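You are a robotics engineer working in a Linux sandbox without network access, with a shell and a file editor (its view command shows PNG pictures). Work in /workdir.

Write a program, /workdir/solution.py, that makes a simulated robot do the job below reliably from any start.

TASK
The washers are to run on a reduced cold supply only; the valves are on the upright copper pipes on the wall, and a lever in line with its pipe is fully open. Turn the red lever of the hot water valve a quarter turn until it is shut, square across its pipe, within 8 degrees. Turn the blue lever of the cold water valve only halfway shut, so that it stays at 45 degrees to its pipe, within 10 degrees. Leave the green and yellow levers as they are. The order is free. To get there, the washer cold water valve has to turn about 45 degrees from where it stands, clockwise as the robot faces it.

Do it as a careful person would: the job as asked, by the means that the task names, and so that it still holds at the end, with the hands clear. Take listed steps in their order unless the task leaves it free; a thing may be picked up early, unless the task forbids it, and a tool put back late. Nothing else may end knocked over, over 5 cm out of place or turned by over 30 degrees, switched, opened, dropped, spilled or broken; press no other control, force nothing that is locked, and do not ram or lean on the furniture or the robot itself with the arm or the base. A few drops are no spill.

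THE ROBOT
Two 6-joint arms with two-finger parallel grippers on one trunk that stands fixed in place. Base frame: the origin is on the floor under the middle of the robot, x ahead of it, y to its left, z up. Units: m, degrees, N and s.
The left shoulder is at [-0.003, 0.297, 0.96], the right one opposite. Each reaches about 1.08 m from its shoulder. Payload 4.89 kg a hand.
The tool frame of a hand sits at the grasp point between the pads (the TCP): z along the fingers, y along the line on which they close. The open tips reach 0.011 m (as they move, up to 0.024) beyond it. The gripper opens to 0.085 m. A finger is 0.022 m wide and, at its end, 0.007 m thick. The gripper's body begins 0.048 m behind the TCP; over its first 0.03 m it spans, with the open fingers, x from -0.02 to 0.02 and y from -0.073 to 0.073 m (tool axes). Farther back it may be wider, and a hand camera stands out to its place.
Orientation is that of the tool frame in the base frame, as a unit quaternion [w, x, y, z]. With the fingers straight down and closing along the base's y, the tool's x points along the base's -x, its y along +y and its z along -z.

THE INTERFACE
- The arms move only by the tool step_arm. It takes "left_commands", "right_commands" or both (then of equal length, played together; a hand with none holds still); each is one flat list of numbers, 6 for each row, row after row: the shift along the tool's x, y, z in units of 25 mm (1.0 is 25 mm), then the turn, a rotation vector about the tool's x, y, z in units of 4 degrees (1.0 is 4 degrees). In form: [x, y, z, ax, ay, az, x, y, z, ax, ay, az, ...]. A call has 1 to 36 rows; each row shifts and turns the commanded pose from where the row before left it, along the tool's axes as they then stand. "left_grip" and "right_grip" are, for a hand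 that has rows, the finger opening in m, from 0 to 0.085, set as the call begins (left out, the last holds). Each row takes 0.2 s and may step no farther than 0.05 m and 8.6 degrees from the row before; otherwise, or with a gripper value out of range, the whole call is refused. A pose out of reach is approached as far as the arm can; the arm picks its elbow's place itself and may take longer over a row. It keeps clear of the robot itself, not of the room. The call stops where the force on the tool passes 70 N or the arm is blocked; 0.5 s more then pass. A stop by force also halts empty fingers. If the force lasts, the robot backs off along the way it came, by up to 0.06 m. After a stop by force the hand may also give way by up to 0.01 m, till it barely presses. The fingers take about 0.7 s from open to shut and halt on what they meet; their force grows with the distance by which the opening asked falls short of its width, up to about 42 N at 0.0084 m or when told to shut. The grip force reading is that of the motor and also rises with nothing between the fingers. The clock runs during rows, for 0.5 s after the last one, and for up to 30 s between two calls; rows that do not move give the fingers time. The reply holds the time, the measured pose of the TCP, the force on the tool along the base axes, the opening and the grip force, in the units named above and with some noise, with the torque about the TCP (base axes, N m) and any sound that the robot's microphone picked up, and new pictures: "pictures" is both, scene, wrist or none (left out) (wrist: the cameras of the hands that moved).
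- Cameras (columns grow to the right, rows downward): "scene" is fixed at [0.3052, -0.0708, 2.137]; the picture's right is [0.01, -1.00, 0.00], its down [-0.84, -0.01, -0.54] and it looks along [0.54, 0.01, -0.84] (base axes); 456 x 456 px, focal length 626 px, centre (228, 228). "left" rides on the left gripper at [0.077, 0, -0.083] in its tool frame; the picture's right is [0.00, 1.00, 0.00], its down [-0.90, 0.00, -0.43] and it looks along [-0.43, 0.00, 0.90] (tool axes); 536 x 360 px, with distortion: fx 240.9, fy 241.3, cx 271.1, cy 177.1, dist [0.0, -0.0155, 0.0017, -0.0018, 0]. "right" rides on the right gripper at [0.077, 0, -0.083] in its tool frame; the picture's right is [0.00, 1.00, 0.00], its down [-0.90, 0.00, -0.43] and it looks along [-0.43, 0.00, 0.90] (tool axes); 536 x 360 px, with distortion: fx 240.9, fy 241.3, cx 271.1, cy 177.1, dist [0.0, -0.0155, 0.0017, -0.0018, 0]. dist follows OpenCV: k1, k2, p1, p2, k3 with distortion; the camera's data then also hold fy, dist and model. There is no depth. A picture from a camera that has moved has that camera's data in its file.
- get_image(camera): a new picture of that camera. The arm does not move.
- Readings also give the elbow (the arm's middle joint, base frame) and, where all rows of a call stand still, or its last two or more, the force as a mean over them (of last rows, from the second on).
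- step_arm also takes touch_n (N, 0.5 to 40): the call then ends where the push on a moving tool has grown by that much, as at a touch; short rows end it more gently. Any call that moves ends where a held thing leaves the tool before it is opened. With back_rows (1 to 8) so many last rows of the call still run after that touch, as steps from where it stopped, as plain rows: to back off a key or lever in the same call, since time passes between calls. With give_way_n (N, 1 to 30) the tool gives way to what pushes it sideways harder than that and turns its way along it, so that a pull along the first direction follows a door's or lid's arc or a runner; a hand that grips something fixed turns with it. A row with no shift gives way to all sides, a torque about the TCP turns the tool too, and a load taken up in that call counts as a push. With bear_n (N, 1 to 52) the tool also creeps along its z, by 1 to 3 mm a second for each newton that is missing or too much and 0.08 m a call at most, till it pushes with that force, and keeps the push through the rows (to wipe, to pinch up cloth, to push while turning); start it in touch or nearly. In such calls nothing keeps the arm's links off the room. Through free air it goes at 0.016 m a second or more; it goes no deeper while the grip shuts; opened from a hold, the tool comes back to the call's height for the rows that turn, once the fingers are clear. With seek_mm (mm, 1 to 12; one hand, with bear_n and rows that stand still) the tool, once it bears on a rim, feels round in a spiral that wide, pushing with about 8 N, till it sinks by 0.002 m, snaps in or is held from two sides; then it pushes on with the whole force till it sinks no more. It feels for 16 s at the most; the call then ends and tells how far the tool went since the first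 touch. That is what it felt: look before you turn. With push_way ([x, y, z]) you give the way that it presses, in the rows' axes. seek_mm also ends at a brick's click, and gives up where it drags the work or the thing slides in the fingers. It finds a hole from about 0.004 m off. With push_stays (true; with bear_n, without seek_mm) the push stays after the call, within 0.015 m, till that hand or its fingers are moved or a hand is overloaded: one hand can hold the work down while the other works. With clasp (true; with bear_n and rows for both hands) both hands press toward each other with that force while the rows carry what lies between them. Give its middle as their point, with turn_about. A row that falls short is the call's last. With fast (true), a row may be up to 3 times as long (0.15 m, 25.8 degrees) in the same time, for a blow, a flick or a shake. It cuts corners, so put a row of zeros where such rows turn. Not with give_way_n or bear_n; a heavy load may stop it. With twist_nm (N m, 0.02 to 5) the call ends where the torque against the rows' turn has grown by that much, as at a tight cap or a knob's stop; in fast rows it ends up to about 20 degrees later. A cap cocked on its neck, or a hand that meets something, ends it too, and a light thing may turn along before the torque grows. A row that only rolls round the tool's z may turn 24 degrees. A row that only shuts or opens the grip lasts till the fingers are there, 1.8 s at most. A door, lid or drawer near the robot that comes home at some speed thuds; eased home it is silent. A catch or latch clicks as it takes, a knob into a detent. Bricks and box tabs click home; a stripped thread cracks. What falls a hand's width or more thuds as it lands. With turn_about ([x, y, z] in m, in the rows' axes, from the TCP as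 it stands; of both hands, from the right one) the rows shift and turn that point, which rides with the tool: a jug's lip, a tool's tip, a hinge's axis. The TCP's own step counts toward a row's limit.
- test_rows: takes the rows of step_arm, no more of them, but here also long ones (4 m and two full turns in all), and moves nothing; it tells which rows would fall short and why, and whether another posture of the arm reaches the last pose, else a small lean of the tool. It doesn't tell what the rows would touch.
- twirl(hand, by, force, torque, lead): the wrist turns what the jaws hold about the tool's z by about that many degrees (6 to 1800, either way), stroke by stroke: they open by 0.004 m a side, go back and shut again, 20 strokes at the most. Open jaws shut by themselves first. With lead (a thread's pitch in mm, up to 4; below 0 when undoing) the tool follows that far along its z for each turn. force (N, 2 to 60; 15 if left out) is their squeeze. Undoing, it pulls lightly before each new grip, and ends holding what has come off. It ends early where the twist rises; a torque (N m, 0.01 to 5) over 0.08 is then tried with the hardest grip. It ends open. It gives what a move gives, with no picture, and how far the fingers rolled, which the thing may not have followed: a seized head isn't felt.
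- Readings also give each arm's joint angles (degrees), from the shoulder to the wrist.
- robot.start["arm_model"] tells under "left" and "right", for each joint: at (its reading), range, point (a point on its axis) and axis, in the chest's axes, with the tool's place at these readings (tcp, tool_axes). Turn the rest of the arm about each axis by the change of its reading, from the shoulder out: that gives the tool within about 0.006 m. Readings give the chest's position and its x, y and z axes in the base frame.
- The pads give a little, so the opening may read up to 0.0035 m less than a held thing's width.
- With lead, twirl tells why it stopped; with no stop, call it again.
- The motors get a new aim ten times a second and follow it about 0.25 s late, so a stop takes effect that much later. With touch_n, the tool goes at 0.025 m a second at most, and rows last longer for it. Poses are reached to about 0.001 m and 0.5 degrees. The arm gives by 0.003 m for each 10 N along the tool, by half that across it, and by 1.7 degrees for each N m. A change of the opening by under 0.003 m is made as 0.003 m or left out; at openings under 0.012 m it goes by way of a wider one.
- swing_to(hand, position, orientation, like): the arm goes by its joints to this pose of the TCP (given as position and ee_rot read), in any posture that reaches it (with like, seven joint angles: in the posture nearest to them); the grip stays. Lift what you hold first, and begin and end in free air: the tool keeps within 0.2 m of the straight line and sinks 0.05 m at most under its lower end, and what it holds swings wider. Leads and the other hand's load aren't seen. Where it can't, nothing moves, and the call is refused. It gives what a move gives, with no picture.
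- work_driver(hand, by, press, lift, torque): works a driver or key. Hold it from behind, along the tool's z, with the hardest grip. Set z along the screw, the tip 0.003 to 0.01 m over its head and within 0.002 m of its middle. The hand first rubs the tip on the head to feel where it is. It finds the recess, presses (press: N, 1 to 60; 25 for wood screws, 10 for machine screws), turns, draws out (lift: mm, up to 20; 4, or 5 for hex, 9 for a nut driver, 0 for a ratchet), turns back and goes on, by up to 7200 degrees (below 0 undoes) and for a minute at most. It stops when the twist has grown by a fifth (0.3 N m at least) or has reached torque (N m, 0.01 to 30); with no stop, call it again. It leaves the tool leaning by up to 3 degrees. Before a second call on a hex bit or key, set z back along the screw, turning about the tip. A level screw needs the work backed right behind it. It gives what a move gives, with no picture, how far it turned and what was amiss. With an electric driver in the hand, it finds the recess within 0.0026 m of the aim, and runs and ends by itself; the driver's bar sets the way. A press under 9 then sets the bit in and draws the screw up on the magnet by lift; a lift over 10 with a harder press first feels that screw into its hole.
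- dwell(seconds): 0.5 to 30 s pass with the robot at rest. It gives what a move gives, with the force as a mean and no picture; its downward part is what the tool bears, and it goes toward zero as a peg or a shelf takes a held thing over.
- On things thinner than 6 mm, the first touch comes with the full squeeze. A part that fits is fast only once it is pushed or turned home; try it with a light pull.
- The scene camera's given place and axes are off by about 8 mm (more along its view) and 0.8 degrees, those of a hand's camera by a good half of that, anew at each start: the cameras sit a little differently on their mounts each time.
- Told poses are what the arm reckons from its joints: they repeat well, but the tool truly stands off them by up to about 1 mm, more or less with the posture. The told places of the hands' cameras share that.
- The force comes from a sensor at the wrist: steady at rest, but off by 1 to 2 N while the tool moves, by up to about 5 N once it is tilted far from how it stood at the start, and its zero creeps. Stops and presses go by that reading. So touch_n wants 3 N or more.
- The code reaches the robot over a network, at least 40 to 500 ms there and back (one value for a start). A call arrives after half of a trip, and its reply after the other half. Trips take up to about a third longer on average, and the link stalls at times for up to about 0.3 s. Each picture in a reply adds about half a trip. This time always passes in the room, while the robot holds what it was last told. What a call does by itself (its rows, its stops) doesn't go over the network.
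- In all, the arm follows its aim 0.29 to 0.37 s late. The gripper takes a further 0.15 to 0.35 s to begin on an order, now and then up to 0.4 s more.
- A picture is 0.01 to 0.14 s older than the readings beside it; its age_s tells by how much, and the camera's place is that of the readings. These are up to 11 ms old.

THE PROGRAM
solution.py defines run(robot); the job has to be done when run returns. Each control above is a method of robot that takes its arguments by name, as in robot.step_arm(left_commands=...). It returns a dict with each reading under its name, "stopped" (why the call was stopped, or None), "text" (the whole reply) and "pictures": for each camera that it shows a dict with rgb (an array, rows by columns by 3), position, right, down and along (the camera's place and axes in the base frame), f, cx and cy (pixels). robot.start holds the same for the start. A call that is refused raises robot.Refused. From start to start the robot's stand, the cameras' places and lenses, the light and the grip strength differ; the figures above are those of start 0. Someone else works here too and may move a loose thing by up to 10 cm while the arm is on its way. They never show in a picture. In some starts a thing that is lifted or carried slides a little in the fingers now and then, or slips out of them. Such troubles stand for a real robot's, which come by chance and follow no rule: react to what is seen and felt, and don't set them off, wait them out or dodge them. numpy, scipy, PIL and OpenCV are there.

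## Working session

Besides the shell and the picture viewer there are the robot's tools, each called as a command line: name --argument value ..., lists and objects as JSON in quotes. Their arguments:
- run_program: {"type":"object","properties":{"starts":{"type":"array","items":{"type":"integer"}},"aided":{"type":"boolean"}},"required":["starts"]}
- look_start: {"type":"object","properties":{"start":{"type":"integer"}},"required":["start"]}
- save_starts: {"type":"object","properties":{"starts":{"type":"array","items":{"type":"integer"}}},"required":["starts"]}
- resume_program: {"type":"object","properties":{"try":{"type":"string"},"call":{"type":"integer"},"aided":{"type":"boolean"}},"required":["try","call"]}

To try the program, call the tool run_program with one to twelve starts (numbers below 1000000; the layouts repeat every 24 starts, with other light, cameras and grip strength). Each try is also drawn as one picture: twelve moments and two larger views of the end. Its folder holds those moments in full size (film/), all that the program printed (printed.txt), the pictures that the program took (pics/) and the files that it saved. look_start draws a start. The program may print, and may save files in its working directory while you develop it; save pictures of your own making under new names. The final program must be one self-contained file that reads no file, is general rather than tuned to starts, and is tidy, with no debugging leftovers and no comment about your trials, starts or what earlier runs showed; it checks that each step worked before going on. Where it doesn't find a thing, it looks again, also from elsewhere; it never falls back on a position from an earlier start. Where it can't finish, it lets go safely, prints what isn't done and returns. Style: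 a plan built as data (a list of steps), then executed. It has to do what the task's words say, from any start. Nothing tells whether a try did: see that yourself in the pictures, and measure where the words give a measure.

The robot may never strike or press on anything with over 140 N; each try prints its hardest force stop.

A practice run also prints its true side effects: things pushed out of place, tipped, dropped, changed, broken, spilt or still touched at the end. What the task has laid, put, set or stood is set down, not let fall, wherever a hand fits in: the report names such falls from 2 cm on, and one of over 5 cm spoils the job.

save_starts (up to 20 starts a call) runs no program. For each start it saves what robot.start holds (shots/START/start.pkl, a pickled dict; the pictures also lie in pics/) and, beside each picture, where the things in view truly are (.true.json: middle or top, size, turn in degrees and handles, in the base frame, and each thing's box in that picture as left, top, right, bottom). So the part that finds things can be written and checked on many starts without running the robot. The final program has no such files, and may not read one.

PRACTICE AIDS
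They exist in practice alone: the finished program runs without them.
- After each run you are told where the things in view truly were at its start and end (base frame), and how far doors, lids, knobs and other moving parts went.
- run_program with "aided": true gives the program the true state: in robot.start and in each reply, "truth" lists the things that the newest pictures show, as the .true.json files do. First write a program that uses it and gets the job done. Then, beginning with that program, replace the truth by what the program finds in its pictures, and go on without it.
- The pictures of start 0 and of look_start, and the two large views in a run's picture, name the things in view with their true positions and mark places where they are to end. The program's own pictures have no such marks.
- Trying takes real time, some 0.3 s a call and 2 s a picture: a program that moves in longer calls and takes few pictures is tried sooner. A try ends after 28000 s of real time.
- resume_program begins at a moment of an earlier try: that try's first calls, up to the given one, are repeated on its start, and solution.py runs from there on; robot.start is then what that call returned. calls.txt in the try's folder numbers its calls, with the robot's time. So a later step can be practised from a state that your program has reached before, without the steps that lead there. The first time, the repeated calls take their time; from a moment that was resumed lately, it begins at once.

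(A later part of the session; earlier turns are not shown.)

run_program --starts '[201,202,203,204,205,206,207,208,209,210,211,212]' --aided false

```text
start 201: the program ran to its end; ended at 106 s after 49 calls; force stops 0; side effects: none; picture: runs/011_start201/film.png
truly, at the start (base frame, m): washer hot water valve middle [0.837, -0.17, 1.308], turned to 90.0 degrees (shut 0.0, open 90.0); washer cold water valve middle [0.837, 0.05, 1.308], turned to 90.0 degrees (shut 0.0, open 90.0)
truly, at the end (base frame, m): washer hot water valve middle [0.837, -0.228, 1.25], turned to 0.4 degrees (shut 0.0, open 90.0); washer cold water valve middle [0.837, 0.008, 1.291], turned to 44.7 degrees (shut 0.0, open 90.0); main water valve middle [0.837, 0.27, 1.308], turned to 90.0 degrees (shut 0.0, open 90.0)
truly, parts that move: washer hot water valve turns from 0 (shut) to 90 (open) degrees: 90 at the start, 0.4 to 90 on the way, 0.4 at the end; washer cold water valve turns from 0 (shut) to 90 (open) degrees: 90 at the start, 44.7 to 90 on the way, 44.7 at the end; main water valve turns from 0 (shut) to 90 (open) degrees: 90 at the start, 90 to 90 on the way, 90 at the end; dryer gas valve turns from 0 (shut) to 90 (open) degrees: 90 at the start, 90 to 90 on the way, 90 at the end
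The red lever stands at 89.6 degrees to its pipe.
The blue lever stands at 45.6 degrees to its pipe.

start 202: the program ran to its end; ended at 113 s after 49 calls; force stops 0; side effects: none; picture: runs/011_start202/film.png
truly, at the start (base frame, m): washer hot water valve middle [0.687, -0.22, 1.308], turned to 90.0 degrees (shut 0.0, open 90.0); washer cold water valve middle [0.687, 0.0, 1.308], turned to 90.0 degrees (shut 0.0, open 90.0); main water valve middle [0.687, 0.22, 1.308], turned to 90.0 degrees (shut 0.0, open 90.0)
truly, at the end (base frame, m): washer hot water valve middle [0.687, -0.278, 1.25], turned to -0.0 degrees (shut 0.0, open 90.0); washer cold water valve middle [0.687, -0.041, 1.292], turned to 45.5 degrees (shut 0.0, open 90.0)
truly, parts that move: washer hot water valve turns from 0 (shut) to 90 (open) degrees: 90 at the start, -0 to 90 on the way, -0 at the end; washer cold water valve turns from 0 (shut) to 90 (open) degrees: 90 at the start, 45.5 to 90 on the way, 45.5 at the end; main water valve turns from 0 (shut) to 90 (open) degrees: 90 at the start, 90 to 90 on the way, 90 at the end; dryer gas valve turns from 0 (shut) to 90 (open) degrees: 90 at the start, 90 to 90 on the way, 90 at the end
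The red lever stands at 90.2 degrees to its pipe.
The blue lever stands at 45.0 degrees to its pipe.

start 203: the program ran to its end; ended at 122 s after 49 calls; force stops 0; side effects: none; picture: runs/011_start203/film.png
truly, at the start (base frame, m): washer hot water valve middle [0.687, -0.12, 1.308], turned to 90.0 degrees (shut 0.0, open 90.0); washer cold water valve middle [0.687, 0.1, 1.308], turned to 90.0 degrees (shut 0.0, open 90.0); main water valve middle [0.687, 0.32, 1.308], turned to 90.0 degrees (shut 0.0, open 90.0)
truly, at the end (base frame, m): washer hot water valve middle [0.687, -0.178, 1.25], turned to -0.0 degrees (shut 0.0, open 90.0); washer cold water valve middle [0.687, 0.059, 1.291], turned to 44.5 degrees (shut 0.0, open 90.0)
truly, parts that move: washer hot water valve turns from 0 (shut) to 90 (open) degrees: 90 at the start, -0 to 90 on the way, -0 at the end; washer cold water valve turns from 0 (shut) to 90 (open) degrees: 90 at the start, 44.5 to 90 on the way, 44.5 at the end; main water valve turns from 0 (shut) to 90 (open) degrees: 90 at the start, 90 to 90 on the way, 90 at the end; dryer gas valve turns from 0 (shut) to 90 (open) degrees: 90 at the start, 90 to 90 on the way, 90 at the end
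The red lever stands at 89.8 degrees to its pipe.
The blue lever stands at 45.0 degrees to its pipe.

start 204: the program ran to its end; ended at 127 s after 48 calls; force stops 0; side effects: none; picture: runs/011_start204/film.png
truly, at the start (base frame, m): washer hot water valve middle [0.837, -0.17, 1.308], turned to 90.0 degrees (shut 0.0, open 90.0); washer cold water valve middle [0.837, 0.05, 1.308], turned to 90.0 degrees (shut 0.0, open 90.0)
truly, at the end (base frame, m): washer hot water valve middle [0.837, -0.228, 1.25], turned to 0.2 degrees (shut 0.0, open 90.0); washer cold water valve middle [0.837, 0.008, 1.291], turned to 44.7 degrees (shut 0.0, open 90.0); main water valve middle [0.837, 0.27, 1.308], turned to 90.0 degrees (shut 0.0, open 90.0)
truly, parts that move: washer hot water valve turns from 0 (shut) to 90 (open) degrees: 90 at the start, 0.2 to 90 on the way, 0.2 at the end; washer cold water valve turns from 0 (shut) to 90 (open) degrees: 90 at the start, 44.7 to 90 on the way, 44.7 at the end; main water valve turns from 0 (shut) to 90 (open) degrees: 90 at the start, 90 to 90 on the way, 90 at the end; dryer gas valve turns from 0 (shut) to 90 (open) degrees: 90 at the start, 90 to 90 on the way, 90 at the end
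The red lever stands at 89.6 degrees to its pipe.
The blue lever stands at 45.4 degrees to its pipe.

start 205: the program ran to its end; ended at 107 s after 48 calls; force stops 0; side effects: none; picture: runs/011_start205/film.png
truly, at the start (base frame, m): washer hot water valve middle [0.687, -0.22, 1.308], turned to 90.0 degrees (shut 0.0, open 90.0); washer cold water valve middle [0.687, 0.0, 1.308], turned to 90.0 degrees (shut 0.0, open 90.0); main water valve middle [0.687, 0.22, 1.308], turned to 90.0 degrees (shut 0.0, open 90.0)
truly, at the end (base frame, m): washer hot water valve middle [0.687, -0.278, 1.25], turned to -0.0 degrees (shut 0.0, open 90.0); washer cold water valve middle [0.687, -0.041, 1.291], turned to 44.9 degrees (shut 0.0, open 90.0); main water valve middle [0.687, 0.22, 1.308], turned to 90.0 degrees (shut 0.0, open 90.0)
truly, parts that move: washer hot water valve turns from 0 (shut) to 90 (open) degrees: 90 at the start, -0 to 90 on the way, -0 at the end; washer cold water valve turns from 0 (shut) to 90 (open) degrees: 90 at the start, 44.9 to 90 on the way, 44.9 at the end; main water valve turns from 0 (shut) to 90 (open) degrees: 90 at the start, 90 to 90 on the way, 90 at the end; dryer gas valve turns from 0 (shut) to 90 (open) degrees: 90 at the start, 90 to 90 on the way, 90 at the end
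The red lever stands at 90.2 degrees to its pipe.
The blue lever stands at 44.8 degrees to its pipe.

start 206: the program ran to its end; ended at 112 s after 48 calls; force stops 0; side effects: none; picture: runs/011_start206/film.png
truly, at the start (base frame, m): washer hot water valve middle [0.687, -0.12, 1.308], turned to 90.0 degrees (shut 0.0, open 90.0); washer cold water valve middle [0.687, 0.1, 1.308], turned to 90.0 degrees (shut 0.0, open 90.0); main water valve middle [0.687, 0.32, 1.308], turned to 90.0 degrees (shut 0.0, open 90.0)
truly, at the end (base frame, m): washer hot water valve middle [0.687, -0.178, 1.25], turned to 0.3 degrees (shut 0.0, open 90.0); washer cold water valve middle [0.687, 0.059, 1.292], turned to 45.4 degrees (shut 0.0, open 90.0); main water valve middle [0.687, 0.32, 1.308], turned to 90.0 degrees (shut 0.0, open 90.0)
truly, parts that move: washer hot water valve turns from 0 (shut) to 90 (open) degrees: 90 at the start, 0.3 to 90 on the way, 0.3 at the end; washer cold water valve turns from 0 (shut) to 90 (open) degrees: 90 at the start, 45.4 to 90 on the way, 45.4 at the end; main water valve turns from 0 (shut) to 90 (open) degrees: 90 at the start, 90 to 90 on the way, 90 at the end; dryer gas valve turns from 0 (shut) to 90 (open) degrees: 90 at the start, 90 to 90 on the way, 90 at the end
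The red lever stands at 89.8 degrees to its pipe.
The blue lever stands at 45.2 degrees to its pipe.

start 207: the program ran to its end; ended at 115 s after 48 calls; force stops 0; side effects: none; picture: runs/011_start207/film.png
truly, at the start (base frame, m): washer hot water valve middle [0.837, -0.17, 1.308], turned to 90.0 degrees (shut 0.0, open 90.0); washer cold water valve middle [0.837, 0.05, 1.308], turned to 90.0 degrees (shut 0.0, open 90.0)
truly, at the end (base frame, m): washer hot water valve middle [0.837, -0.228, 1.25], turned to 0.1 degrees (shut 0.0, open 90.0); washer cold water valve middle [0.837, 0.009, 1.291], turned to 45.0 degrees (shut 0.0, open 90.0); main water valve middle [0.837, 0.27, 1.308], turned to 90.0 degrees (shut 0.0, open 90.0)
truly, parts that move: washer hot water valve turns from 0 (shut) to 90 (open) degrees: 90 at the start, 0.1 to 90 on the way, 0.1 at the end; washer cold water valve turns from 0 (shut) to 90 (open) degrees: 90 at the start, 45 to 90 on the way, 45 at the end; main water valve turns from 0 (shut) to 90 (open) degrees: 90 at the start, 90 to 90 on the way, 90 at the end; dryer gas valve turns from 0 (shut) to 90 (open) degrees: 90 at the start, 90 to 90 on the way, 90 at the end
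The red lever stands at 90.6 degrees to its pipe.
The blue lever stands at 45.2 degrees to its pipe.

start 208: the program ran to its end; ended at 105 s after 48 calls; force stops 0; side effects: none; picture: runs/011_start208/film.png
truly, at the start (base frame, m): washer hot water valve middle [0.687, -0.22, 1.308], turned to 90.0 degrees (shut 0.0, open 90.0); washer cold water valve middle [0.687, 0.0, 1.308], turned to 90.0 degrees (shut 0.0, open 90.0); main water valve middle [0.687, 0.22, 1.308], turned to 90.0 degrees (shut 0.0, open 90.0)
truly, at the end (base frame, m): washer hot water valve middle [0.687, -0.278, 1.25], turned to 0.3 degrees (shut 0.0, open 90.0); washer cold water valve middle [0.687, -0.042, 1.291], turned to 44.1 degrees (shut 0.0, open 90.0)
truly, parts that move: washer hot water valve turns from 0 (shut) to 90 (open) degrees: 90 at the start, 0.3 to 90 on the way, 0.3 at the end; washer cold water valve turns from 0 (shut) to 90 (open) degrees: 90 at the start, 44.1 to 90 on the way, 44.1 at the end; main water valve turns from 0 (shut) to 90 (open) degrees: 90 at the start, 90 to 90 on the way, 90 at the end; dryer gas valve turns from 0 (shut) to 90 (open) degrees: 90 at the start, 90 to 90 on the way, 90 at the end
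The red lever stands at 90.0 degrees to its pipe.
The blue lever stands at 45.4 degrees to its pipe.

start 209: the program ran to its end; ended at 110 s after 48 calls; force stops 0; side effects: none; picture: runs/011_start209/film.png
truly, at the start (base frame, m): washer hot water valve middle [0.687, -0.12, 1.308], turned to 90.0 degrees (shut 0.0, open 90.0); washer cold water valve middle [0.687, 0.1, 1.308], turned to 90.0 degrees (shut 0.0, open 90.0); main water valve middle [0.687, 0.32, 1.308], turned to 90.0 degrees (shut 0.0, open 90.0)
truly, at the end (base frame, m): washer hot water valve middle [0.687, -0.178, 1.25], turned to 0.0 degrees (shut 0.0, open 90.0); washer cold water valve middle [0.687, 0.059, 1.291], turned to 45.0 degrees (shut 0.0, open 90.0); main water valve middle [0.687, 0.32, 1.308], turned to 90.0 degrees (shut 0.0, open 90.0); dryer gas valve middle [0.687, 0.54, 1.308], turned to 90.0 degrees (shut 0.0, open 90.0)
truly, parts that move: washer hot water valve turns from 0 (shut) to 90 (open) degrees: 90 at the start, -0 to 90 on the way, 0 at the end; washer cold water valve turns from 0 (shut) to 90 (open) degrees: 90 at the start, 45 to 90 on the way, 45 at the end; main water valve turns from 0 (shut) to 90 (open) degrees: 90 at the start, 90 to 90 on the way, 90 at the end; dryer gas valve turns from 0 (shut) to 90 (open) degrees: 90 at the start, 90 to 90 on the way, 90 at the end
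The red lever stands at 90.0 degrees to its pipe.
The blue lever stands at 45.0 degrees to its pipe.

start 210: the program ran to its end; ended at 105 s after 48 calls; force stops 0; side effects: none; picture: runs/011_start210/film.png
truly, at the start (base frame, m): washer hot water valve middle [0.687, -0.22, 1.308], turned to 90.0 degrees (shut 0.0, open 90.0); washer cold water valve middle [0.687, 0.0, 1.308], turned to 90.0 degrees (shut 0.0, open 90.0); main water valve middle [0.687, 0.22, 1.308], turned to 90.0 degrees (shut 0.0, open 90.0)
truly, at the end (base frame, m): washer hot water valve middle [0.687, -0.278, 1.25], turned to 0.0 degrees (shut 0.0, open 90.0); washer cold water valve middle [0.687, -0.04, 1.292], turned to 45.9 degrees (shut 0.0, open 90.0); main water valve middle [0.687, 0.22, 1.308], turned to 90.0 degrees (shut 0.0, open 90.0); dryer gas valve middle [0.687, 0.44, 1.308], turned to 90.0 degrees (shut 0.0, open 90.0)
truly, parts that move: washer hot water valve turns from 0 (shut) to 90 (open) degrees: 90 at the start, 0 to 90 on the way, 0 at the end; washer cold water valve turns from 0 (shut) to 90 (open) degrees: 90 at the start, 45.9 to 90 on the way, 45.9 at the end; main water valve turns from 0 (shut) to 90 (open) degrees: 90 at the start, 90 to 90 on the way, 90 at the end; dryer gas valve turns from 0 (shut) to 90 (open) degrees: 90 at the start, 90 to 90 on the way, 90 at the end
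The red lever stands at 89.8 degrees to its pipe.
The blue lever stands at 44.8 degrees to its pipe.

start 211: the program ran to its end; ended at 104 s after 48 calls; force stops 0; side effects: none; picture: runs/011_start211/film.png
truly, at the start (base frame, m): washer hot water valve middle [0.687, -0.12, 1.308], turned to 90.0 degrees (shut 0.0, open 90.0); washer cold water valve middle [0.687, 0.1, 1.308], turned to 90.0 degrees (shut 0.0, open 90.0); main water valve middle [0.687, 0.32, 1.308], turned to 90.0 degrees (shut 0.0, open 90.0)
truly, at the end (base frame, m): washer hot water valve middle [0.687, -0.178, 1.25], turned to 0.3 degrees (shut 0.0, open 90.0); washer cold water valve middle [0.687, 0.059, 1.291], turned to 44.7 degrees (shut 0.0, open 90.0); main water valve middle [0.687, 0.32, 1.308], turned to 90.0 degrees (shut 0.0, open 90.0)
truly, parts that move: washer hot water valve turns from 0 (shut) to 90 (open) degrees: 90 at the start, 0.3 to 90 on the way, 0.3 at the end; washer cold water valve turns from 0 (shut) to 90 (open) degrees: 90 at the start, 44.7 to 90 on the way, 44.7 at the end; main water valve turns from 0 (shut) to 90 (open) degrees: 90 at the start, 90 to 90 on the way, 90 at the end; dryer gas valve turns from 0 (shut) to 90 (open) degrees: 90 at the start, 90 to 90 on the way, 90 at the end
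The red lever stands at 90.8 degrees to its pipe.
The blue lever stands at 45.2 degrees to its pipe.

start 212: the program ran to its end; ended at 103 s after 49 calls; force stops 0; side effects: none; picture: runs/011_start212/film.png
truly, at the start (base frame, m): washer hot water valve middle [0.687, -0.22, 1.308], turned to 90.0 degrees (shut 0.0, open 90.0); washer cold water valve middle [0.687, 0.0, 1.308], turned to 90.0 degrees (shut 0.0, open 90.0); main water valve middle [0.687, 0.22, 1.308], turned to 90.0 degrees (shut 0.0, open 90.0)
truly, at the end (base frame, m): washer hot water valve middle [0.687, -0.278, 1.25], turned to 0.1 degrees (shut 0.0, open 90.0); washer cold water valve middle [0.687, -0.041, 1.292], turned to 45.5 degrees (shut 0.0, open 90.0); main water valve middle [0.687, 0.22, 1.308], turned to 90.0 degrees (shut 0.0, open 90.0); dryer gas valve middle [0.687, 0.44, 1.308], turned to 90.0 degrees (shut 0.0, open 90.0)
truly, parts that move: washer hot water valve turns from 0 (shut) to 90 (open) degrees: 90 at the start, 0.1 to 90 on the way, 0.1 at the end; washer cold water valve turns from 0 (shut) to 90 (open) degrees: 90 at the start, 45.5 to 90 on the way, 45.5 at the end; main water valve turns from 0 (shut) to 90 (open) degrees: 90 at the start, 90 to 90 on the way, 90 at the end; dryer gas valve turns from 0 (shut) to 90 (open) degrees: 90 at the start, 90 to 90 on the way, 90 at the end
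The red lever stands at 89.4 degrees to its pipe.
The blue lever stands at 45.2 degrees to its pipe.
```

View /workdir/runs/011_start209/film.png

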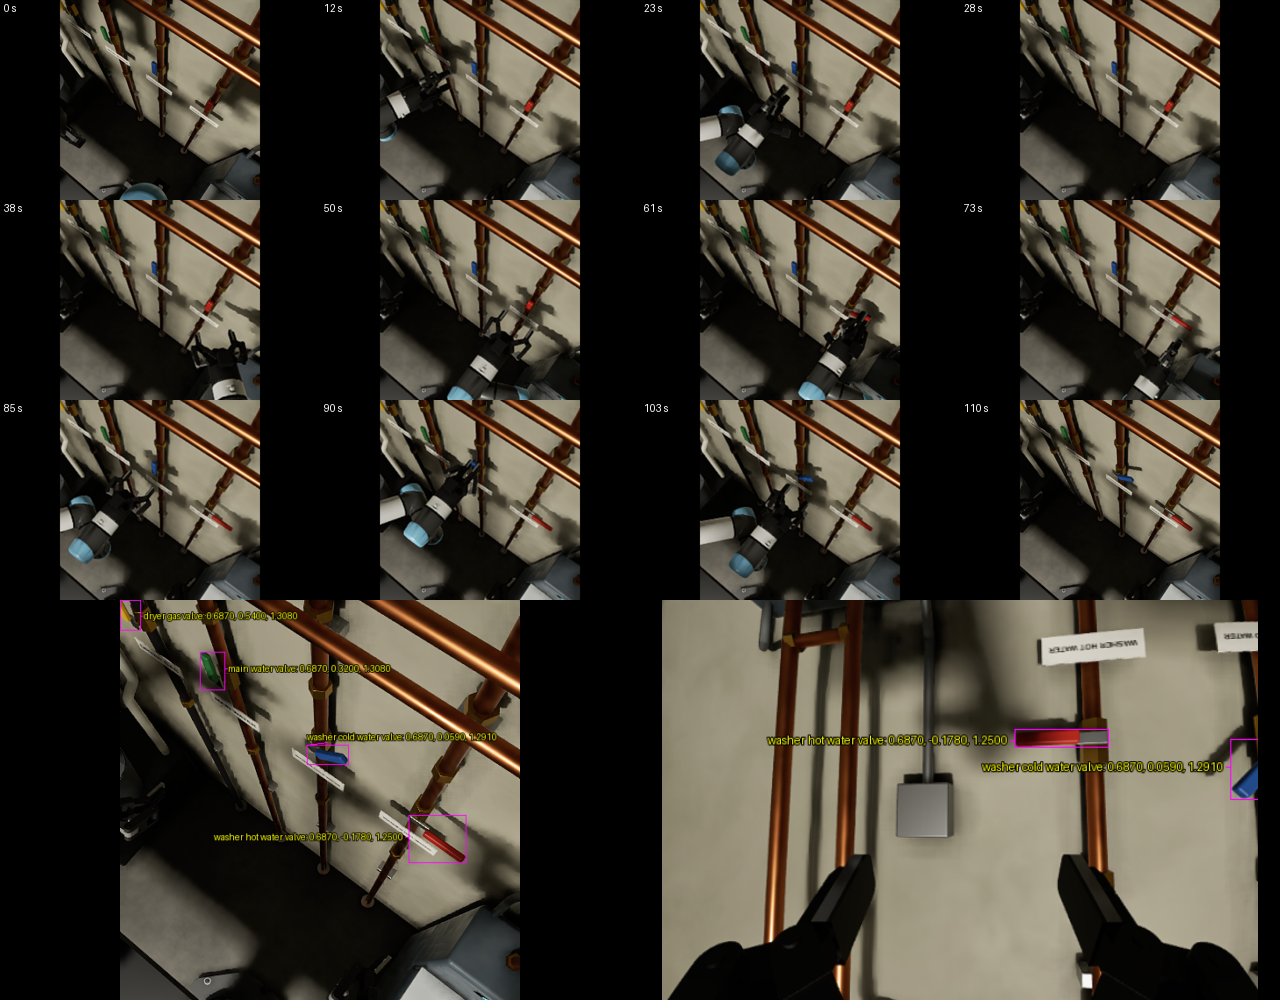

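run_program --starts '[24213,48214,72215,96216,120217,240218,360219,480220,600221,720222,840223,960224]' --aided false

```text
start 24213: the program ran to its end; ended at 111 s after 49 calls; force stops 0; side effects: none; picture: runs/012_start24213/film.png
truly, at the start (base frame, m): washer hot water valve middle [0.687, -0.12, 1.308], turned to 90.0 degrees (shut 0.0, open 90.0); washer cold water valve middle [0.687, 0.1, 1.308], turned to 90.0 degrees (shut 0.0, open 90.0); main water valve middle [0.687, 0.32, 1.308], turned to 90.0 degrees (shut 0.0, open 90.0)
truly, at the end (base frame, m): washer hot water valve middle [0.687, -0.178, 1.25], turned to 0.1 degrees (shut 0.0, open 90.0); washer cold water valve middle [0.687, 0.059, 1.291], turned to 44.5 degrees (shut 0.0, open 90.0); main water valve middle [0.687, 0.32, 1.308], turned to 90.0 degrees (shut 0.0, open 90.0)
truly, parts that move: washer hot water valve turns from 0 (shut) to 90 (open) degrees: 90 at the start, 0.1 to 90 on the way, 0.1 at the end; washer cold water valve turns from 0 (shut) to 90 (open) degrees: 90 at the start, 44.5 to 90 on the way, 44.5 at the end; main water valve turns from 0 (shut) to 90 (open) degrees: 90 at the start, 90 to 90 on the way, 90 at the end; dryer gas valve turns from 0 (shut) to 90 (open) degrees: 90 at the start, 90 to 90 on the way, 90 at the end
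The red lever stands at 89.8 degrees to its pipe.
The blue lever stands at 45.4 degrees to its pipe.

start 48214: the program ran to its end; ended at 120 s after 48 calls; force stops 0; side effects: none; picture: runs/012_start48214/film.png
truly, at the start (base frame, m): washer hot water valve middle [0.687, -0.12, 1.308], turned to 90.0 degrees (shut 0.0, open 90.0); washer cold water valve middle [0.687, 0.1, 1.308], turned to 90.0 degrees (shut 0.0, open 90.0); main water valve middle [0.687, 0.32, 1.308], turned to 90.0 degrees (shut 0.0, open 90.0)
truly, at the end (base frame, m): washer hot water valve middle [0.687, -0.178, 1.25], turned to 0.2 degrees (shut 0.0, open 90.0); washer cold water valve middle [0.687, 0.059, 1.291], turned to 44.6 degrees (shut 0.0, open 90.0)
truly, parts that move: washer hot water valve turns from 0 (shut) to 90 (open) degrees: 90 at the start, 0.2 to 90 on the way, 0.2 at the end; washer cold water valve turns from 0 (shut) to 90 (open) degrees: 90 at the start, 44.6 to 90 on the way, 44.6 at the end; main water valve turns from 0 (shut) to 90 (open) degrees: 90 at the start, 90 to 90 on the way, 90 at the end; dryer gas valve turns from 0 (shut) to 90 (open) degrees: 90 at the start, 90 to 90 on the way, 90 at the end
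The red lever stands at 90.0 degrees to its pipe.
The blue lever stands at 45.6 degrees to its pipe.

start 72215: the program ran to its end; ended at 104 s after 50 calls; force stops 0; side effects: none; picture: runs/012_start72215/film.png
truly, at the start (base frame, m): washer hot water valve middle [0.687, -0.12, 1.308], turned to 90.0 degrees (shut 0.0, open 90.0); washer cold water valve middle [0.687, 0.1, 1.308], turned to 90.0 degrees (shut 0.0, open 90.0); main water valve middle [0.687, 0.32, 1.308], turned to 90.0 degrees (shut 0.0, open 90.0)
truly, at the end (base frame, m): washer hot water valve middle [0.687, -0.178, 1.25], turned to 0.5 degrees (shut 0.0, open 90.0); washer cold water valve middle [0.687, 0.059, 1.292], turned to 45.4 degrees (shut 0.0, open 90.0); main water valve middle [0.687, 0.32, 1.308], turned to 90.0 degrees (shut 0.0, open 90.0)
truly, parts that move: washer hot water valve turns from 0 (shut) to 90 (open) degrees: 90 at the start, 0.5 to 90 on the way, 0.5 at the end; washer cold water valve turns from 0 (shut) to 90 (open) degrees: 90 at the start, 45.4 to 90 on the way, 45.4 at the end; main water valve turns from 0 (shut) to 90 (open) degrees: 90 at the start, 90 to 90 on the way, 90 at the end; dryer gas valve turns from 0 (shut) to 90 (open) degrees: 90 at the start, 90 to 90 on the way, 90 at the end
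The red lever stands at 89.6 degrees to its pipe.
The blue lever stands at 45.0 degrees to its pipe.

start 96216: the program ran to its end; ended at 105 s after 48 calls; force stops 0; side effects: none; picture: runs/012_start96216/film.png
truly, at the start (base frame, m): washer hot water valve middle [0.837, -0.17, 1.308], turned to 90.0 degrees (shut 0.0, open 90.0); washer cold water valve middle [0.837, 0.05, 1.308], turned to 90.0 degrees (shut 0.0, open 90.0)
truly, at the end (base frame, m): washer hot water valve middle [0.837, -0.228, 1.25], turned to 0.5 degrees (shut 0.0, open 90.0); washer cold water valve middle [0.837, 0.01, 1.292], turned to 45.9 degrees (shut 0.0, open 90.0); main water valve middle [0.837, 0.27, 1.308], turned to 90.0 degrees (shut 0.0, open 90.0)
truly, parts that move: washer hot water valve turns from 0 (shut) to 90 (open) degrees: 90 at the start, 0.5 to 90 on the way, 0.5 at the end; washer cold water valve turns from 0 (shut) to 90 (open) degrees: 90 at the start, 45.9 to 90 on the way, 45.9 at the end; main water valve turns from 0 (shut) to 90 (open) degrees: 90 at the start, 90 to 90 on the way, 90 at the end; dryer gas valve turns from 0 (shut) to 90 (open) degrees: 90 at the start, 90 to 90 on the way, 90 at the end
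The red lever stands at 89.8 degrees to its pipe.
The blue lever stands at 44.6 degrees to its pipe.

start 120217: the program ran to its end; ended at 105 s after 48 calls; force stops 0; side effects: none; picture: runs/012_start120217/film.png
truly, at the start (base frame, m): washer hot water valve middle [0.687, -0.22, 1.308], turned to 90.0 degrees (shut 0.0, open 90.0); washer cold water valve middle [0.687, 0.0, 1.308], turned to 90.0 degrees (shut 0.0, open 90.0); main water valve middle [0.687, 0.22, 1.308], turned to 90.0 degrees (shut 0.0, open 90.0)
truly, at the end (base frame, m): washer hot water valve middle [0.687, -0.278, 1.25], turned to 0.2 degrees (shut 0.0, open 90.0); washer cold water valve middle [0.687, -0.041, 1.291], turned to 45.0 degrees (shut 0.0, open 90.0); main water valve middle [0.687, 0.22, 1.308], turned to 90.0 degrees (shut 0.0, open 90.0)
truly, parts that move: washer hot water valve turns from 0 (shut) to 90 (open) degrees: 90 at the start, 0.2 to 90 on the way, 0.2 at the end; washer cold water valve turns from 0 (shut) to 90 (open) degrees: 90 at the start, 45 to 90 on the way, 45 at the end; main water valve turns from 0 (shut) to 90 (open) degrees: 90 at the start, 90 to 90 on the way, 90 at the end; dryer gas valve turns from 0 (shut) to 90 (open) degrees: 90 at the start, 90 to 90 on the way, 90 at the end
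The red lever stands at 90.0 degrees to its pipe.
The blue lever stands at 44.8 degrees to its pipe.

start 240218: the program ran to its end; ended at 122 s after 49 calls; force stops 0; side effects: none; picture: runs/012_start240218/film.png
truly, at the start (base frame, m): washer hot water valve middle [0.687, -0.12, 1.308], turned to 90.0 degrees (shut 0.0, open 90.0); washer cold water valve middle [0.687, 0.1, 1.308], turned to 90.0 degrees (shut 0.0, open 90.0); main water valve middle [0.687, 0.32, 1.308], turned to 90.0 degrees (shut 0.0, open 90.0)
truly, at the end (base frame, m): washer hot water valve middle [0.687, -0.178, 1.25], turned to -0.0 degrees (shut 0.0, open 90.0); washer cold water valve middle [0.687, 0.059, 1.291], turned to 44.5 degrees (shut 0.0, open 90.0); main water valve middle [0.687, 0.32, 1.308], turned to 90.0 degrees (shut 0.0, open 90.0)
truly, parts that move: washer hot water valve turns from 0 (shut) to 90 (open) degrees: 90 at the start, 0 to 90 on the way, -0 at the end; washer cold water valve turns from 0 (shut) to 90 (open) degrees: 90 at the start, 44.5 to 90 on the way, 44.5 at the end; main water valve turns from 0 (shut) to 90 (open) degrees: 90 at the start, 90 to 90 on the way, 90 at the end; dryer gas valve turns from 0 (shut) to 90 (open) degrees: 90 at the start, 90 to 90 on the way, 90 at the end
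The red lever stands at 90.0 degrees to its pipe.
The blue lever stands at 45.4 degrees to its pipe.

start 360219: the program ran to its end; ended at 120 s after 48 calls; force stops 0; side effects: none; picture: runs/012_start360219/film.png
truly, at the start (base frame, m): washer hot water valve middle [0.837, -0.17, 1.308], turned to 90.0 degrees (shut 0.0, open 90.0); washer cold water valve middle [0.837, 0.05, 1.308], turned to 90.0 degrees (shut 0.0, open 90.0)
truly, at the end (base frame, m): washer hot water valve middle [0.837, -0.228, 1.25], turned to -0.0 degrees (shut 0.0, open 90.0); washer cold water valve middle [0.837, 0.009, 1.291], turned to 45.2 degrees (shut 0.0, open 90.0); main water valve middle [0.837, 0.27, 1.308], turned to 90.0 degrees (shut 0.0, open 90.0)
truly, parts that move: washer hot water valve turns from 0 (shut) to 90 (open) degrees: 90 at the start, -0 to 90 on the way, -0 at the end; washer cold water valve turns from 0 (shut) to 90 (open) degrees: 90 at the start, 45.2 to 90 on the way, 45.2 at the end; main water valve turns from 0 (shut) to 90 (open) degrees: 90 at the start, 90 to 90 on the way, 90 at the end; dryer gas valve turns from 0 (shut) to 90 (open) degrees: 90 at the start, 90 to 90 on the way, 90 at the end
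The red lever stands at 89.8 degrees to its pipe.
The blue lever stands at 45.0 degrees to its pipe.

start 480220: the program ran to its end; ended at 106 s after 48 calls; force stops 0; side effects: none; picture: runs/012_start480220/film.png
truly, at the start (base frame, m): washer hot water valve middle [0.687, -0.22, 1.308], turned to 90.0 degrees (shut 0.0, open 90.0); washer cold water valve middle [0.687, 0.0, 1.308], turned to 90.0 degrees (shut 0.0, open 90.0); main water valve middle [0.687, 0.22, 1.308], turned to 90.0 degrees (shut 0.0, open 90.0)
truly, at the end (base frame, m): washer hot water valve middle [0.687, -0.278, 1.25], turned to 0.1 degrees (shut 0.0, open 90.0); washer cold water valve middle [0.687, -0.041, 1.292], turned to 45.3 degrees (shut 0.0, open 90.0); main water valve middle [0.687, 0.22, 1.308], turned to 90.0 degrees (shut 0.0, open 90.0)
truly, parts that move: washer hot water valve turns from 0 (shut) to 90 (open) degrees: 90 at the start, 0.1 to 90 on the way, 0.1 at the end; washer cold water valve turns from 0 (shut) to 90 (open) degrees: 90 at the start, 45.3 to 90 on the way, 45.3 at the end; main water valve turns from 0 (shut) to 90 (open) degrees: 90 at the start, 90 to 90 on the way, 90 at the end; dryer gas valve turns from 0 (shut) to 90 (open) degrees: 90 at the start, 90 to 90 on the way, 90 at the end
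The red lever stands at 89.8 degrees to its pipe.
The blue lever stands at 44.6 degrees to its pipe.

start 600221: the program ran to its end; ended at 110 s after 48 calls; force stops 0; side effects: none; picture: runs/012_start600221/film.png
truly, at the start (base frame, m): washer hot water valve middle [0.687, -0.12, 1.308], turned to 90.0 degrees (shut 0.0, open 90.0); washer cold water valve middle [0.687, 0.1, 1.308], turned to 90.0 degrees (shut 0.0, open 90.0)
truly, at the end (base frame, m): washer hot water valve middle [0.687, -0.178, 1.25], turned to 0.0 degrees (shut 0.0, open 90.0); washer cold water valve middle [0.687, 0.059, 1.291], turned to 45.0 degrees (shut 0.0, open 90.0)
truly, parts that move: washer hot water valve turns from 0 (shut) to 90 (open) degrees: 90 at the start, 0 to 90 on the way, 0 at the end; washer cold water valve turns from 0 (shut) to 90 (open) degrees: 90 at the start, 45 to 90 on the way, 45 at the end; main water valve turns from 0 (shut) to 90 (open) degrees: 90 at the start, 90 to 90 on the way, 90 at the end; dryer gas valve turns from 0 (shut) to 90 (open) degrees: 90 at the start, 90 to 90 on the way, 90 at the end
The red lever stands at 90.0 degrees to its pipe.
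The blue lever stands at 45.4 degrees to its pipe.

start 720222: the program ran to its end; ended at 109 s after 49 calls; force stops 0; side effects: none; picture: runs/012_start720222/film.png
truly, at the start (base frame, m): washer hot water valve middle [0.837, -0.17, 1.308], turned to 90.0 degrees (shut 0.0, open 90.0); washer cold water valve middle [0.837, 0.05, 1.308], turned to 90.0 degrees (shut 0.0, open 90.0)
truly, at the end (base frame, m): washer hot water valve middle [0.837, -0.228, 1.251], turned to 0.8 degrees (shut 0.0, open 90.0); washer cold water valve middle [0.837, 0.009, 1.292], turned to 45.3 degrees (shut 0.0, open 90.0)
truly, parts that move: washer hot water valve turns from 0 (shut) to 90 (open) degrees: 90 at the start, 0.8 to 90 on the way, 0.8 at the end; washer cold water valve turns from 0 (shut) to 90 (open) degrees: 90 at the start, 45.3 to 90 on the way, 45.3 at the end; main water valve turns from 0 (shut) to 90 (open) degrees: 90 at the start, 90 to 90 on the way, 90 at the end; dryer gas valve turns from 0 (shut) to 90 (open) degrees: 90 at the start, 90 to 90 on the way, 90 at the end
The red lever stands at 89.8 degrees to its pipe.
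The blue lever stands at 44.6 degrees to its pipe.

start 840223: the program ran to its end; ended at 118 s after 49 calls; force stops 0; side effects: none; picture: runs/012_start840223/film.png
truly, at the start (base frame, m): washer hot water valve middle [0.687, -0.22, 1.308], turned to 90.0 degrees (shut 0.0, open 90.0); washer cold water valve middle [0.687, 0.0, 1.308], turned to 90.0 degrees (shut 0.0, open 90.0); main water valve middle [0.687, 0.22, 1.308], turned to 90.0 degrees (shut 0.0, open 90.0)
truly, at the end (base frame, m): washer hot water valve middle [0.687, -0.278, 1.25], turned to 0.2 degrees (shut 0.0, open 90.0); washer cold water valve middle [0.687, -0.041, 1.291], turned to 45.0 degrees (shut 0.0, open 90.0); main water valve middle [0.687, 0.22, 1.308], turned to 90.0 degrees (shut 0.0, open 90.0); dryer gas valve middle [0.687, 0.44, 1.308], turned to 90.0 degrees (shut 0.0, open 90.0)
truly, parts that move: washer hot water valve turns from 0 (shut) to 90 (open) degrees: 90 at the start, 0.2 to 90 on the way, 0.2 at the end; washer cold water valve turns from 0 (shut) to 90 (open) degrees: 90 at the start, 45 to 90 on the way, 45 at the end; main water valve turns from 0 (shut) to 90 (open) degrees: 90 at the start, 90 to 90 on the way, 90 at the end; dryer gas valve turns from 0 (shut) to 90 (open) degrees: 90 at the start, 90 to 90 on the way, 90 at the end
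The red lever stands at 89.6 degrees to its pipe.
The blue lever stands at 45.4 degrees to its pipe.

start 960224: the program ran to its end; ended at 110 s after 49 calls; force stops 0; side effects: none; picture: runs/012_start960224/film.png
truly, at the start (base frame, m): washer hot water valve middle [0.687, -0.12, 1.308], turned to 90.0 degrees (shut 0.0, open 90.0); washer cold water valve middle [0.687, 0.1, 1.308], turned to 90.0 degrees (shut 0.0, open 90.0); main water valve middle [0.687, 0.32, 1.308], turned to 90.0 degrees (shut 0.0, open 90.0)
truly, at the end (base frame, m): washer hot water valve middle [0.687, -0.178, 1.25], turned to -0.0 degrees (shut 0.0, open 90.0); washer cold water valve middle [0.687, 0.059, 1.292], turned to 45.4 degrees (shut 0.0, open 90.0)
truly, parts that move: washer hot water valve turns from 0 (shut) to 90 (open) degrees: 90 at the start, -0 to 90 on the way, -0 at the end; washer cold water valve turns from 0 (shut) to 90 (open) degrees: 90 at the start, 45.4 to 90 on the way, 45.4 at the end; main water valve turns from 0 (shut) to 90 (open) degrees: 90 at the start, 90 to 90 on the way, 90 at the end; dryer gas valve turns from 0 (shut) to 90 (open) degrees: 90 at the start, 90 to 90 on the way, 90 at the end
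The red lever stands at 89.6 degrees to its pipe.
The blue lever stands at 45.2 degrees to its pipe.
```

```bash
cd /workdir && cmp solution.py dev/final_v3.py && echo same && python -m py_compile solution.py && echo compiles; grep -nE "open\(|pickle|truth|np\.load|imread|imwrite|\.save" solution.py || echo "no file access, no truth"; awk 'length>100' solution.py | wc -l
```

```text
same
compiles
no file access, no truth
0
```

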